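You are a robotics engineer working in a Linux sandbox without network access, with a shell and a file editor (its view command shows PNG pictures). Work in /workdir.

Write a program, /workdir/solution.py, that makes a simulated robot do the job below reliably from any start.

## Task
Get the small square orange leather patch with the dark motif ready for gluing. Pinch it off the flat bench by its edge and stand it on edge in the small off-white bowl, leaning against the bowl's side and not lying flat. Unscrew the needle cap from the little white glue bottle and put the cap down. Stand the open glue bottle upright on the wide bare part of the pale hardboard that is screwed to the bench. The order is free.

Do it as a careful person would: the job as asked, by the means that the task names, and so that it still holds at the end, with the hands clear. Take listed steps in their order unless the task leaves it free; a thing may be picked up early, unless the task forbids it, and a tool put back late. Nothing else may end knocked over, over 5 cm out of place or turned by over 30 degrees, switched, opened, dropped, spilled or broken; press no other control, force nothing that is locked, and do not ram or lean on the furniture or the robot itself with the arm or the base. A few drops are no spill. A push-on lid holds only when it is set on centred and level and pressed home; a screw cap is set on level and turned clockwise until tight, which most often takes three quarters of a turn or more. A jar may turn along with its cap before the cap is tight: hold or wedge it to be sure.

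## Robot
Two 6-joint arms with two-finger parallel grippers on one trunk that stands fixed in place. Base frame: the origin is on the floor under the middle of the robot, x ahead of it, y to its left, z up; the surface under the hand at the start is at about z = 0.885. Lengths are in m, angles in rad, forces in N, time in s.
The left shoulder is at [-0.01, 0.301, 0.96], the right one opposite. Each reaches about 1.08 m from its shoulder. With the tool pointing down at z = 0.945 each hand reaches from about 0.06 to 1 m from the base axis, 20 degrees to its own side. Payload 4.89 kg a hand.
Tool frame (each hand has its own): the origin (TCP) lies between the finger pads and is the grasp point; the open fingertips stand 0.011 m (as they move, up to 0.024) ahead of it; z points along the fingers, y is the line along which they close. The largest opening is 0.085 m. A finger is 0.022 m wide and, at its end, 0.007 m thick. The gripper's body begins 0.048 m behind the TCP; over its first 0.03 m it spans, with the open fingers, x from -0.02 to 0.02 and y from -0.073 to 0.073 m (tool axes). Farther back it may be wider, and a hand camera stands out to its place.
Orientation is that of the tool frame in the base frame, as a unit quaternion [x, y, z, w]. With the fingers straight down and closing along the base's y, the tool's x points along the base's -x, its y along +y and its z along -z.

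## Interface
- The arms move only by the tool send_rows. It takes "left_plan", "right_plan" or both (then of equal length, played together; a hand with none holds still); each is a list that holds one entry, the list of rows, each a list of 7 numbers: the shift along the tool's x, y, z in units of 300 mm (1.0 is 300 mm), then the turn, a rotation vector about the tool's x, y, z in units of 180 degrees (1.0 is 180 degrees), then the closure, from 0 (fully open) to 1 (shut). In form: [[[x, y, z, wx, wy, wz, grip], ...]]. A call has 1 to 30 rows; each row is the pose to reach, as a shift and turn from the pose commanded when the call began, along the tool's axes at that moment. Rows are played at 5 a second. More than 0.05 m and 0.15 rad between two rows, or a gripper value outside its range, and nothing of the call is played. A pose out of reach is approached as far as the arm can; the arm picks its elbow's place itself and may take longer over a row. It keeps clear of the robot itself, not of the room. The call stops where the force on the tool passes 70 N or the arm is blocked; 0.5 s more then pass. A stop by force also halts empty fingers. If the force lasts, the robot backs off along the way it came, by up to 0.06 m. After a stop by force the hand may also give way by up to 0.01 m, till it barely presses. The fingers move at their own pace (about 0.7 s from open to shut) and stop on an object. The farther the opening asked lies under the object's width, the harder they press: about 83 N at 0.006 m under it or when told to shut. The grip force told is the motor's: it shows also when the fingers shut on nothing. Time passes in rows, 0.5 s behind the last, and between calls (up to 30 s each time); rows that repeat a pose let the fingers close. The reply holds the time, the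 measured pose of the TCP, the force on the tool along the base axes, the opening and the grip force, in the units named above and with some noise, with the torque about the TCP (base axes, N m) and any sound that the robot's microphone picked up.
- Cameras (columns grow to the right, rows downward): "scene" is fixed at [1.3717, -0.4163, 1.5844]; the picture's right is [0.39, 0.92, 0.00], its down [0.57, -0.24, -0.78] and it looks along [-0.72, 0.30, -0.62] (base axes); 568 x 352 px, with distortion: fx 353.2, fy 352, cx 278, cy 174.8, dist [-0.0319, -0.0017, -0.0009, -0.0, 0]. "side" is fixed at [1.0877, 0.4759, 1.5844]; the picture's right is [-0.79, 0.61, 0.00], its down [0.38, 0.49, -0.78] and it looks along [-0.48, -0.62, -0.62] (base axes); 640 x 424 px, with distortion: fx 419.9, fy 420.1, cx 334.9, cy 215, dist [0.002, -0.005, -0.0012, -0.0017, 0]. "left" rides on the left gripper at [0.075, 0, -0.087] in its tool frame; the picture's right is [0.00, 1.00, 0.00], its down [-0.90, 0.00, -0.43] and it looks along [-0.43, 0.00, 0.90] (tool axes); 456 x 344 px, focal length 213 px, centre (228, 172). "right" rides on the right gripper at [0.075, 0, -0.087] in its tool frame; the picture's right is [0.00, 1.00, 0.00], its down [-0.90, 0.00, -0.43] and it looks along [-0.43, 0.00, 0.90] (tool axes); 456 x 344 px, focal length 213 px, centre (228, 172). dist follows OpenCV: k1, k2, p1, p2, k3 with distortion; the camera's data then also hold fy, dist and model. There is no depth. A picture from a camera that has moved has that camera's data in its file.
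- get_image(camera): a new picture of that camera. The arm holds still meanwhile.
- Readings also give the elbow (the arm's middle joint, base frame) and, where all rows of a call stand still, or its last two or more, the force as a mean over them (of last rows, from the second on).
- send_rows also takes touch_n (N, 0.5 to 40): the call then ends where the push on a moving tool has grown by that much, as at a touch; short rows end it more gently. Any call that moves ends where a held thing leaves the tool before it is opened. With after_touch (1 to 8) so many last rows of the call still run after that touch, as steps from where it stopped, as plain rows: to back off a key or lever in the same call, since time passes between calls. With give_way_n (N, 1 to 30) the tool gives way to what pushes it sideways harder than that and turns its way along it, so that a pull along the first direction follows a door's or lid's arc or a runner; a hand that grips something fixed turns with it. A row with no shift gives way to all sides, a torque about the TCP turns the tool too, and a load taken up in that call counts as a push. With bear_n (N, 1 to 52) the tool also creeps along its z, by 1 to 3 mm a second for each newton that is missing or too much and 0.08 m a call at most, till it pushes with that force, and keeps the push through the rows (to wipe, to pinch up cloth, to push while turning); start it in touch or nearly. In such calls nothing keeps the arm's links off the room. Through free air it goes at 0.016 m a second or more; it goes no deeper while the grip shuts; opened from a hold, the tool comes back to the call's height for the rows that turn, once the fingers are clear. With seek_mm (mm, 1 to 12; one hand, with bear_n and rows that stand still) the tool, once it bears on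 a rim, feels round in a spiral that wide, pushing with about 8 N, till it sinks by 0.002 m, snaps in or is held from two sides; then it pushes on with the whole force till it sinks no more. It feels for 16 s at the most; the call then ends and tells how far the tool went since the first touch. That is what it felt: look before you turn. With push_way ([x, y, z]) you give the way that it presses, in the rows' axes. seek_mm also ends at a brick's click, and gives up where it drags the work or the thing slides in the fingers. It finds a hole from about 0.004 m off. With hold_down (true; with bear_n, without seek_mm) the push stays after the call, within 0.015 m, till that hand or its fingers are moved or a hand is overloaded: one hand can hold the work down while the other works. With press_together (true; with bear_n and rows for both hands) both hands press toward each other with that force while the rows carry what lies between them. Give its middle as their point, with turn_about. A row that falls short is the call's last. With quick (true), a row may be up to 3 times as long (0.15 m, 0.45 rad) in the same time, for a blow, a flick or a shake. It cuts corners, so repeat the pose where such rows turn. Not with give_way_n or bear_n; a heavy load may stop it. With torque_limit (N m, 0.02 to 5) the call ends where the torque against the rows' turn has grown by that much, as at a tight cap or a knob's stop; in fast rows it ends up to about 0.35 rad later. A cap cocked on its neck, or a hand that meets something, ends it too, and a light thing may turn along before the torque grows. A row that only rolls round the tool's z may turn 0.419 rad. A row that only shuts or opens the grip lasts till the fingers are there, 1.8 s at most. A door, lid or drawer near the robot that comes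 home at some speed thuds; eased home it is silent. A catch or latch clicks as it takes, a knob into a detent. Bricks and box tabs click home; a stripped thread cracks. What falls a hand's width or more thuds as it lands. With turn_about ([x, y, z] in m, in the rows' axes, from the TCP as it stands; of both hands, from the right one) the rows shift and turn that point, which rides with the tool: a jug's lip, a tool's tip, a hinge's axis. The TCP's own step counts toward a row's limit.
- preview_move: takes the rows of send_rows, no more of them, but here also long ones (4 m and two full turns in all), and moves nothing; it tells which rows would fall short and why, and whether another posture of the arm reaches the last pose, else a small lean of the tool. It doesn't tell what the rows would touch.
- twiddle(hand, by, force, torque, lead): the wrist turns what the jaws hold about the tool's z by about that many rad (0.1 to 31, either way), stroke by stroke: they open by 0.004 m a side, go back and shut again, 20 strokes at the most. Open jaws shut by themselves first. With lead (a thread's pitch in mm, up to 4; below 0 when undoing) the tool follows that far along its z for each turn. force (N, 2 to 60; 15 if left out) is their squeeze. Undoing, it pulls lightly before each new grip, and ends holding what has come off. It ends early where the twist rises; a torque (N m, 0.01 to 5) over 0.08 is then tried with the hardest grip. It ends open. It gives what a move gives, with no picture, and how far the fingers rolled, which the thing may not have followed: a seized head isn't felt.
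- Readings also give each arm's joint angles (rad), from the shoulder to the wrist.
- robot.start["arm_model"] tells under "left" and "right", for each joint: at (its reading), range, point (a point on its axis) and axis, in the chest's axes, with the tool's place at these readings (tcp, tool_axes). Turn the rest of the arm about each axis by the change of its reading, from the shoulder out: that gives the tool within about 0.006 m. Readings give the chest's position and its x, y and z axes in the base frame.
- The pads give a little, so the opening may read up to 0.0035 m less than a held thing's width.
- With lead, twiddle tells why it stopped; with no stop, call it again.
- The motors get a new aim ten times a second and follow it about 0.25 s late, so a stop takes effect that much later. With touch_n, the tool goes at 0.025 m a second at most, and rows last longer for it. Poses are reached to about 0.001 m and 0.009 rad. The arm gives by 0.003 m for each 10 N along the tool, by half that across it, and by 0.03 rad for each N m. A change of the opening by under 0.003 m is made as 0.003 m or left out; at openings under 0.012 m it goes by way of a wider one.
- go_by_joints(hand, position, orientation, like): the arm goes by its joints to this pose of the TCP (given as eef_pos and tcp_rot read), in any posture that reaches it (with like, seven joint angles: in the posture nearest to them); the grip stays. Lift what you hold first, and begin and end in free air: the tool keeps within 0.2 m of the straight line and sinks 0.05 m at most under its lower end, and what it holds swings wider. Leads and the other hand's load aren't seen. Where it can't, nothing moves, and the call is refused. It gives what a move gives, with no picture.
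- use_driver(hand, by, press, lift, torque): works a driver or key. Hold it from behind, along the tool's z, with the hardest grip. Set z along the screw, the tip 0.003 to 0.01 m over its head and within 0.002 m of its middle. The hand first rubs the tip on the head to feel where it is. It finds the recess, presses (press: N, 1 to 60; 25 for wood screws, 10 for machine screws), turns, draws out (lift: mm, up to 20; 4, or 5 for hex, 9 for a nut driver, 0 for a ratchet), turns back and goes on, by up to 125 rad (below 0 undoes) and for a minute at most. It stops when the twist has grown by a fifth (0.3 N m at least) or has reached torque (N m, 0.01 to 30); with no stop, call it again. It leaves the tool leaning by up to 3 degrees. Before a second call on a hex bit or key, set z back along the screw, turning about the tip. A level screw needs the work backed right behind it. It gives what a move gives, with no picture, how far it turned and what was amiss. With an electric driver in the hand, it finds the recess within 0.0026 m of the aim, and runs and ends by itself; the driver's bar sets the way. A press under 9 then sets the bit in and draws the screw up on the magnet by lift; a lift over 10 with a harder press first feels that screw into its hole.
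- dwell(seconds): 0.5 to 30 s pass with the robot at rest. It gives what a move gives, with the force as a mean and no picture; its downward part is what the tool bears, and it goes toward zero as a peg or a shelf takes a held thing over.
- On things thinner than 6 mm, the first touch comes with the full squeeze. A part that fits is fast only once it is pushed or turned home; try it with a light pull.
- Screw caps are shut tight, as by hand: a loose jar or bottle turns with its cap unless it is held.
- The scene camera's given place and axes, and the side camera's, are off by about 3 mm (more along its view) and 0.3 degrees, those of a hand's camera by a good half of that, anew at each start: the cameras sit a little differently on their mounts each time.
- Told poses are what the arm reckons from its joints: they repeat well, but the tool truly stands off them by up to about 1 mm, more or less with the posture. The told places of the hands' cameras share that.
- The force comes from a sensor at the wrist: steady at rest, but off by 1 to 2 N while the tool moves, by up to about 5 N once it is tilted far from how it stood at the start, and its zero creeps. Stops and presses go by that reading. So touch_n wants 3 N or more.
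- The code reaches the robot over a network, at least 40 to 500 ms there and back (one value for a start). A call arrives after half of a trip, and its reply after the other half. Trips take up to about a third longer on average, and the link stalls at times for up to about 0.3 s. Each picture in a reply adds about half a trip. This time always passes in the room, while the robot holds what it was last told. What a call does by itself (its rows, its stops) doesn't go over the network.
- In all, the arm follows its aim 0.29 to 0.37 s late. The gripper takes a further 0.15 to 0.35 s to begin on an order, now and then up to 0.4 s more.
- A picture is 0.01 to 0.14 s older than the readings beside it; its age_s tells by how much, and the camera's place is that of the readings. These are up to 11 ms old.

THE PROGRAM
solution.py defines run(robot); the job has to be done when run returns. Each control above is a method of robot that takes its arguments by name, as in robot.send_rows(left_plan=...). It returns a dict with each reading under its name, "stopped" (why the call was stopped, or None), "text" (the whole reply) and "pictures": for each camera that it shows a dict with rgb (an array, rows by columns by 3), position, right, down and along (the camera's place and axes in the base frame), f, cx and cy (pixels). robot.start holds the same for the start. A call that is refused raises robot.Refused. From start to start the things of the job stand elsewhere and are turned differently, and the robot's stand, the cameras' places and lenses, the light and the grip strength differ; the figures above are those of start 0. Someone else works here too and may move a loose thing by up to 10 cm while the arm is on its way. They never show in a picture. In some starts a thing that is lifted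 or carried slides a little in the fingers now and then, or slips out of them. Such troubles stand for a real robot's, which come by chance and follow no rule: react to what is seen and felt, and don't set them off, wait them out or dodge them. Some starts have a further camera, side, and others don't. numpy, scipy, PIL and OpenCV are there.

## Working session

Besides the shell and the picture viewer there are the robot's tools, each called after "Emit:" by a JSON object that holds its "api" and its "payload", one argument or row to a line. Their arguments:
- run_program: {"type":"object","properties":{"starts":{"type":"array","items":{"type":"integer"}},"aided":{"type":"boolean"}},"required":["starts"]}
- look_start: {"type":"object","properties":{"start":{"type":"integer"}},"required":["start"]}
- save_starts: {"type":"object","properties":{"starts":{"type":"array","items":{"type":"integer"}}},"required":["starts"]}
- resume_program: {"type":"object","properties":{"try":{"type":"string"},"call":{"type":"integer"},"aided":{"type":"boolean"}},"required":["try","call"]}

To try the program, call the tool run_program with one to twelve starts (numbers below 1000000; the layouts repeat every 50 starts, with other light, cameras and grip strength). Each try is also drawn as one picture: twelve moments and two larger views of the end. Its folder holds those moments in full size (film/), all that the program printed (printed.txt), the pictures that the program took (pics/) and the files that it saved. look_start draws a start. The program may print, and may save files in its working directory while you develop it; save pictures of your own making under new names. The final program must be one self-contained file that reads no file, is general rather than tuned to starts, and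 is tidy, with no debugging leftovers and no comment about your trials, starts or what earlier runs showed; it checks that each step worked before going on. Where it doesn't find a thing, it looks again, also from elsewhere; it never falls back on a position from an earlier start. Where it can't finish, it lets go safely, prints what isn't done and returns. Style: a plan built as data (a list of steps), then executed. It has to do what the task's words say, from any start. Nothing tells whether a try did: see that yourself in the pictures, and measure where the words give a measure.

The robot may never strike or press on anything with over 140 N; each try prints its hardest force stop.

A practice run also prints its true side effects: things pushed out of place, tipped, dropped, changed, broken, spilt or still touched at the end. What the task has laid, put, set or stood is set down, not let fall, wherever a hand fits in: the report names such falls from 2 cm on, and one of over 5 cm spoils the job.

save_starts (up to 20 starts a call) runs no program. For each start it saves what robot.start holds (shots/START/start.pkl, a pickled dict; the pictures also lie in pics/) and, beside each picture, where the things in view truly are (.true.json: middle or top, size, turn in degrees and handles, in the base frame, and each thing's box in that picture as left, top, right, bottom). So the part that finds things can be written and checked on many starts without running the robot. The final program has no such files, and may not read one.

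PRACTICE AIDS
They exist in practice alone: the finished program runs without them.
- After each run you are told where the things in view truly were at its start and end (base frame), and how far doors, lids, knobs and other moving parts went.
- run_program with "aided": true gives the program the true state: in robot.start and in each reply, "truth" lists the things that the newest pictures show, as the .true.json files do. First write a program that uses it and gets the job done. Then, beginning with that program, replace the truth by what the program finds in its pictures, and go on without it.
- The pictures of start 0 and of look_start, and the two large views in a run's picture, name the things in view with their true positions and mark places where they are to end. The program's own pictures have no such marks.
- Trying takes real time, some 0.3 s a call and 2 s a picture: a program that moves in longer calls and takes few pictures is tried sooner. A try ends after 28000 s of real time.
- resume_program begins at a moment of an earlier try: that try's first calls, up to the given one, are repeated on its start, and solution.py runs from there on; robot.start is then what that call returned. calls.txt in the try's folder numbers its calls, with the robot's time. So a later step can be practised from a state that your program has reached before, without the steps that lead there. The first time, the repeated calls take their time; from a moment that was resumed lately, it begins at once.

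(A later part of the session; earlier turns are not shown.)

View /workdir/alarm054.png

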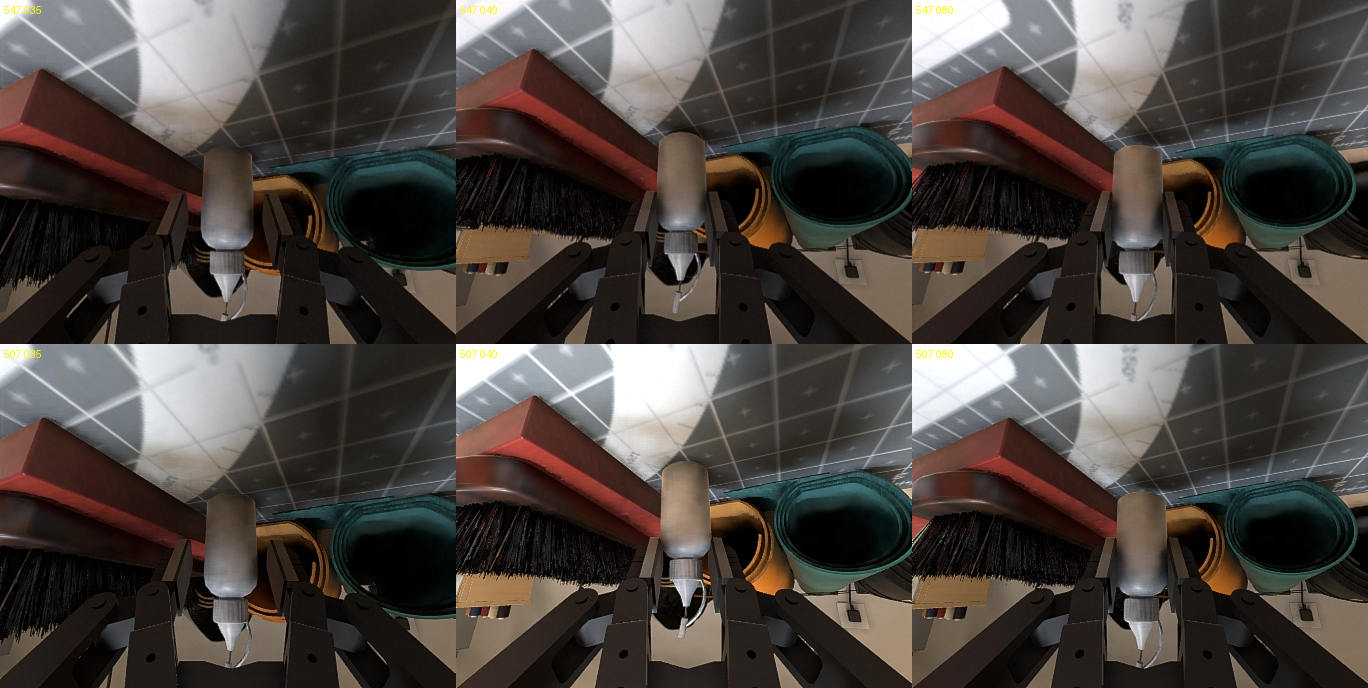

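```bash
cd /workdir && cmp solution.py v/solution_054.py && cmp solution.py runs/054_start538/solution.py && echo same; grep -nE "\bopen\(|truth|pickle|json|_LOG|imwrite|\.save\(" solution.py; grep -n "print(" solution.py; grep -n "#" solution.py | grep -v -- "-----"
```

```text
same
1303:        print(f"{action.__name__}: {trouble}")
1308:            print(f"letting go: {trouble}")
1332:        print(f"{'done' if finished else 'NOT DONE'}: {wording}")
19:# The surfaces and the things on them.
24:RIM_CONTACT = 0.0253  # from the bowl's middle to a patch whose sides rest on the rim
27:# The hand, in its own frame.
32:HAND_BALLS = np.array([  # x, y, z, radius
40:SHOULDER_REACH = 0.19  # the shoulder swings round at the height of the bench's top
102:# What a hand holds: its width, and the pose to take it back to if it can't be set down anywhere.
397:# Each of these tells how clearly an edge of its kind runs through the pixels; 1 is clear.
525:# Height and radius along the parts of the bottle.
625:# The columns of axes run along the patch, across it and out of its upper face.
626:# Its front and back edge are not quite square to its sides: skews are their slopes.
690:    if abs(values[3]) < 4:  # so small a swing hardly shows, and is more likely none
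721:# Places are taken from the mat's corner, once that is found.
896:    job.hold_force += 5  # for the next time, should this not be enough
1282:# A goal's steps are run, from the first one again after a mishap, until its check passes.
```

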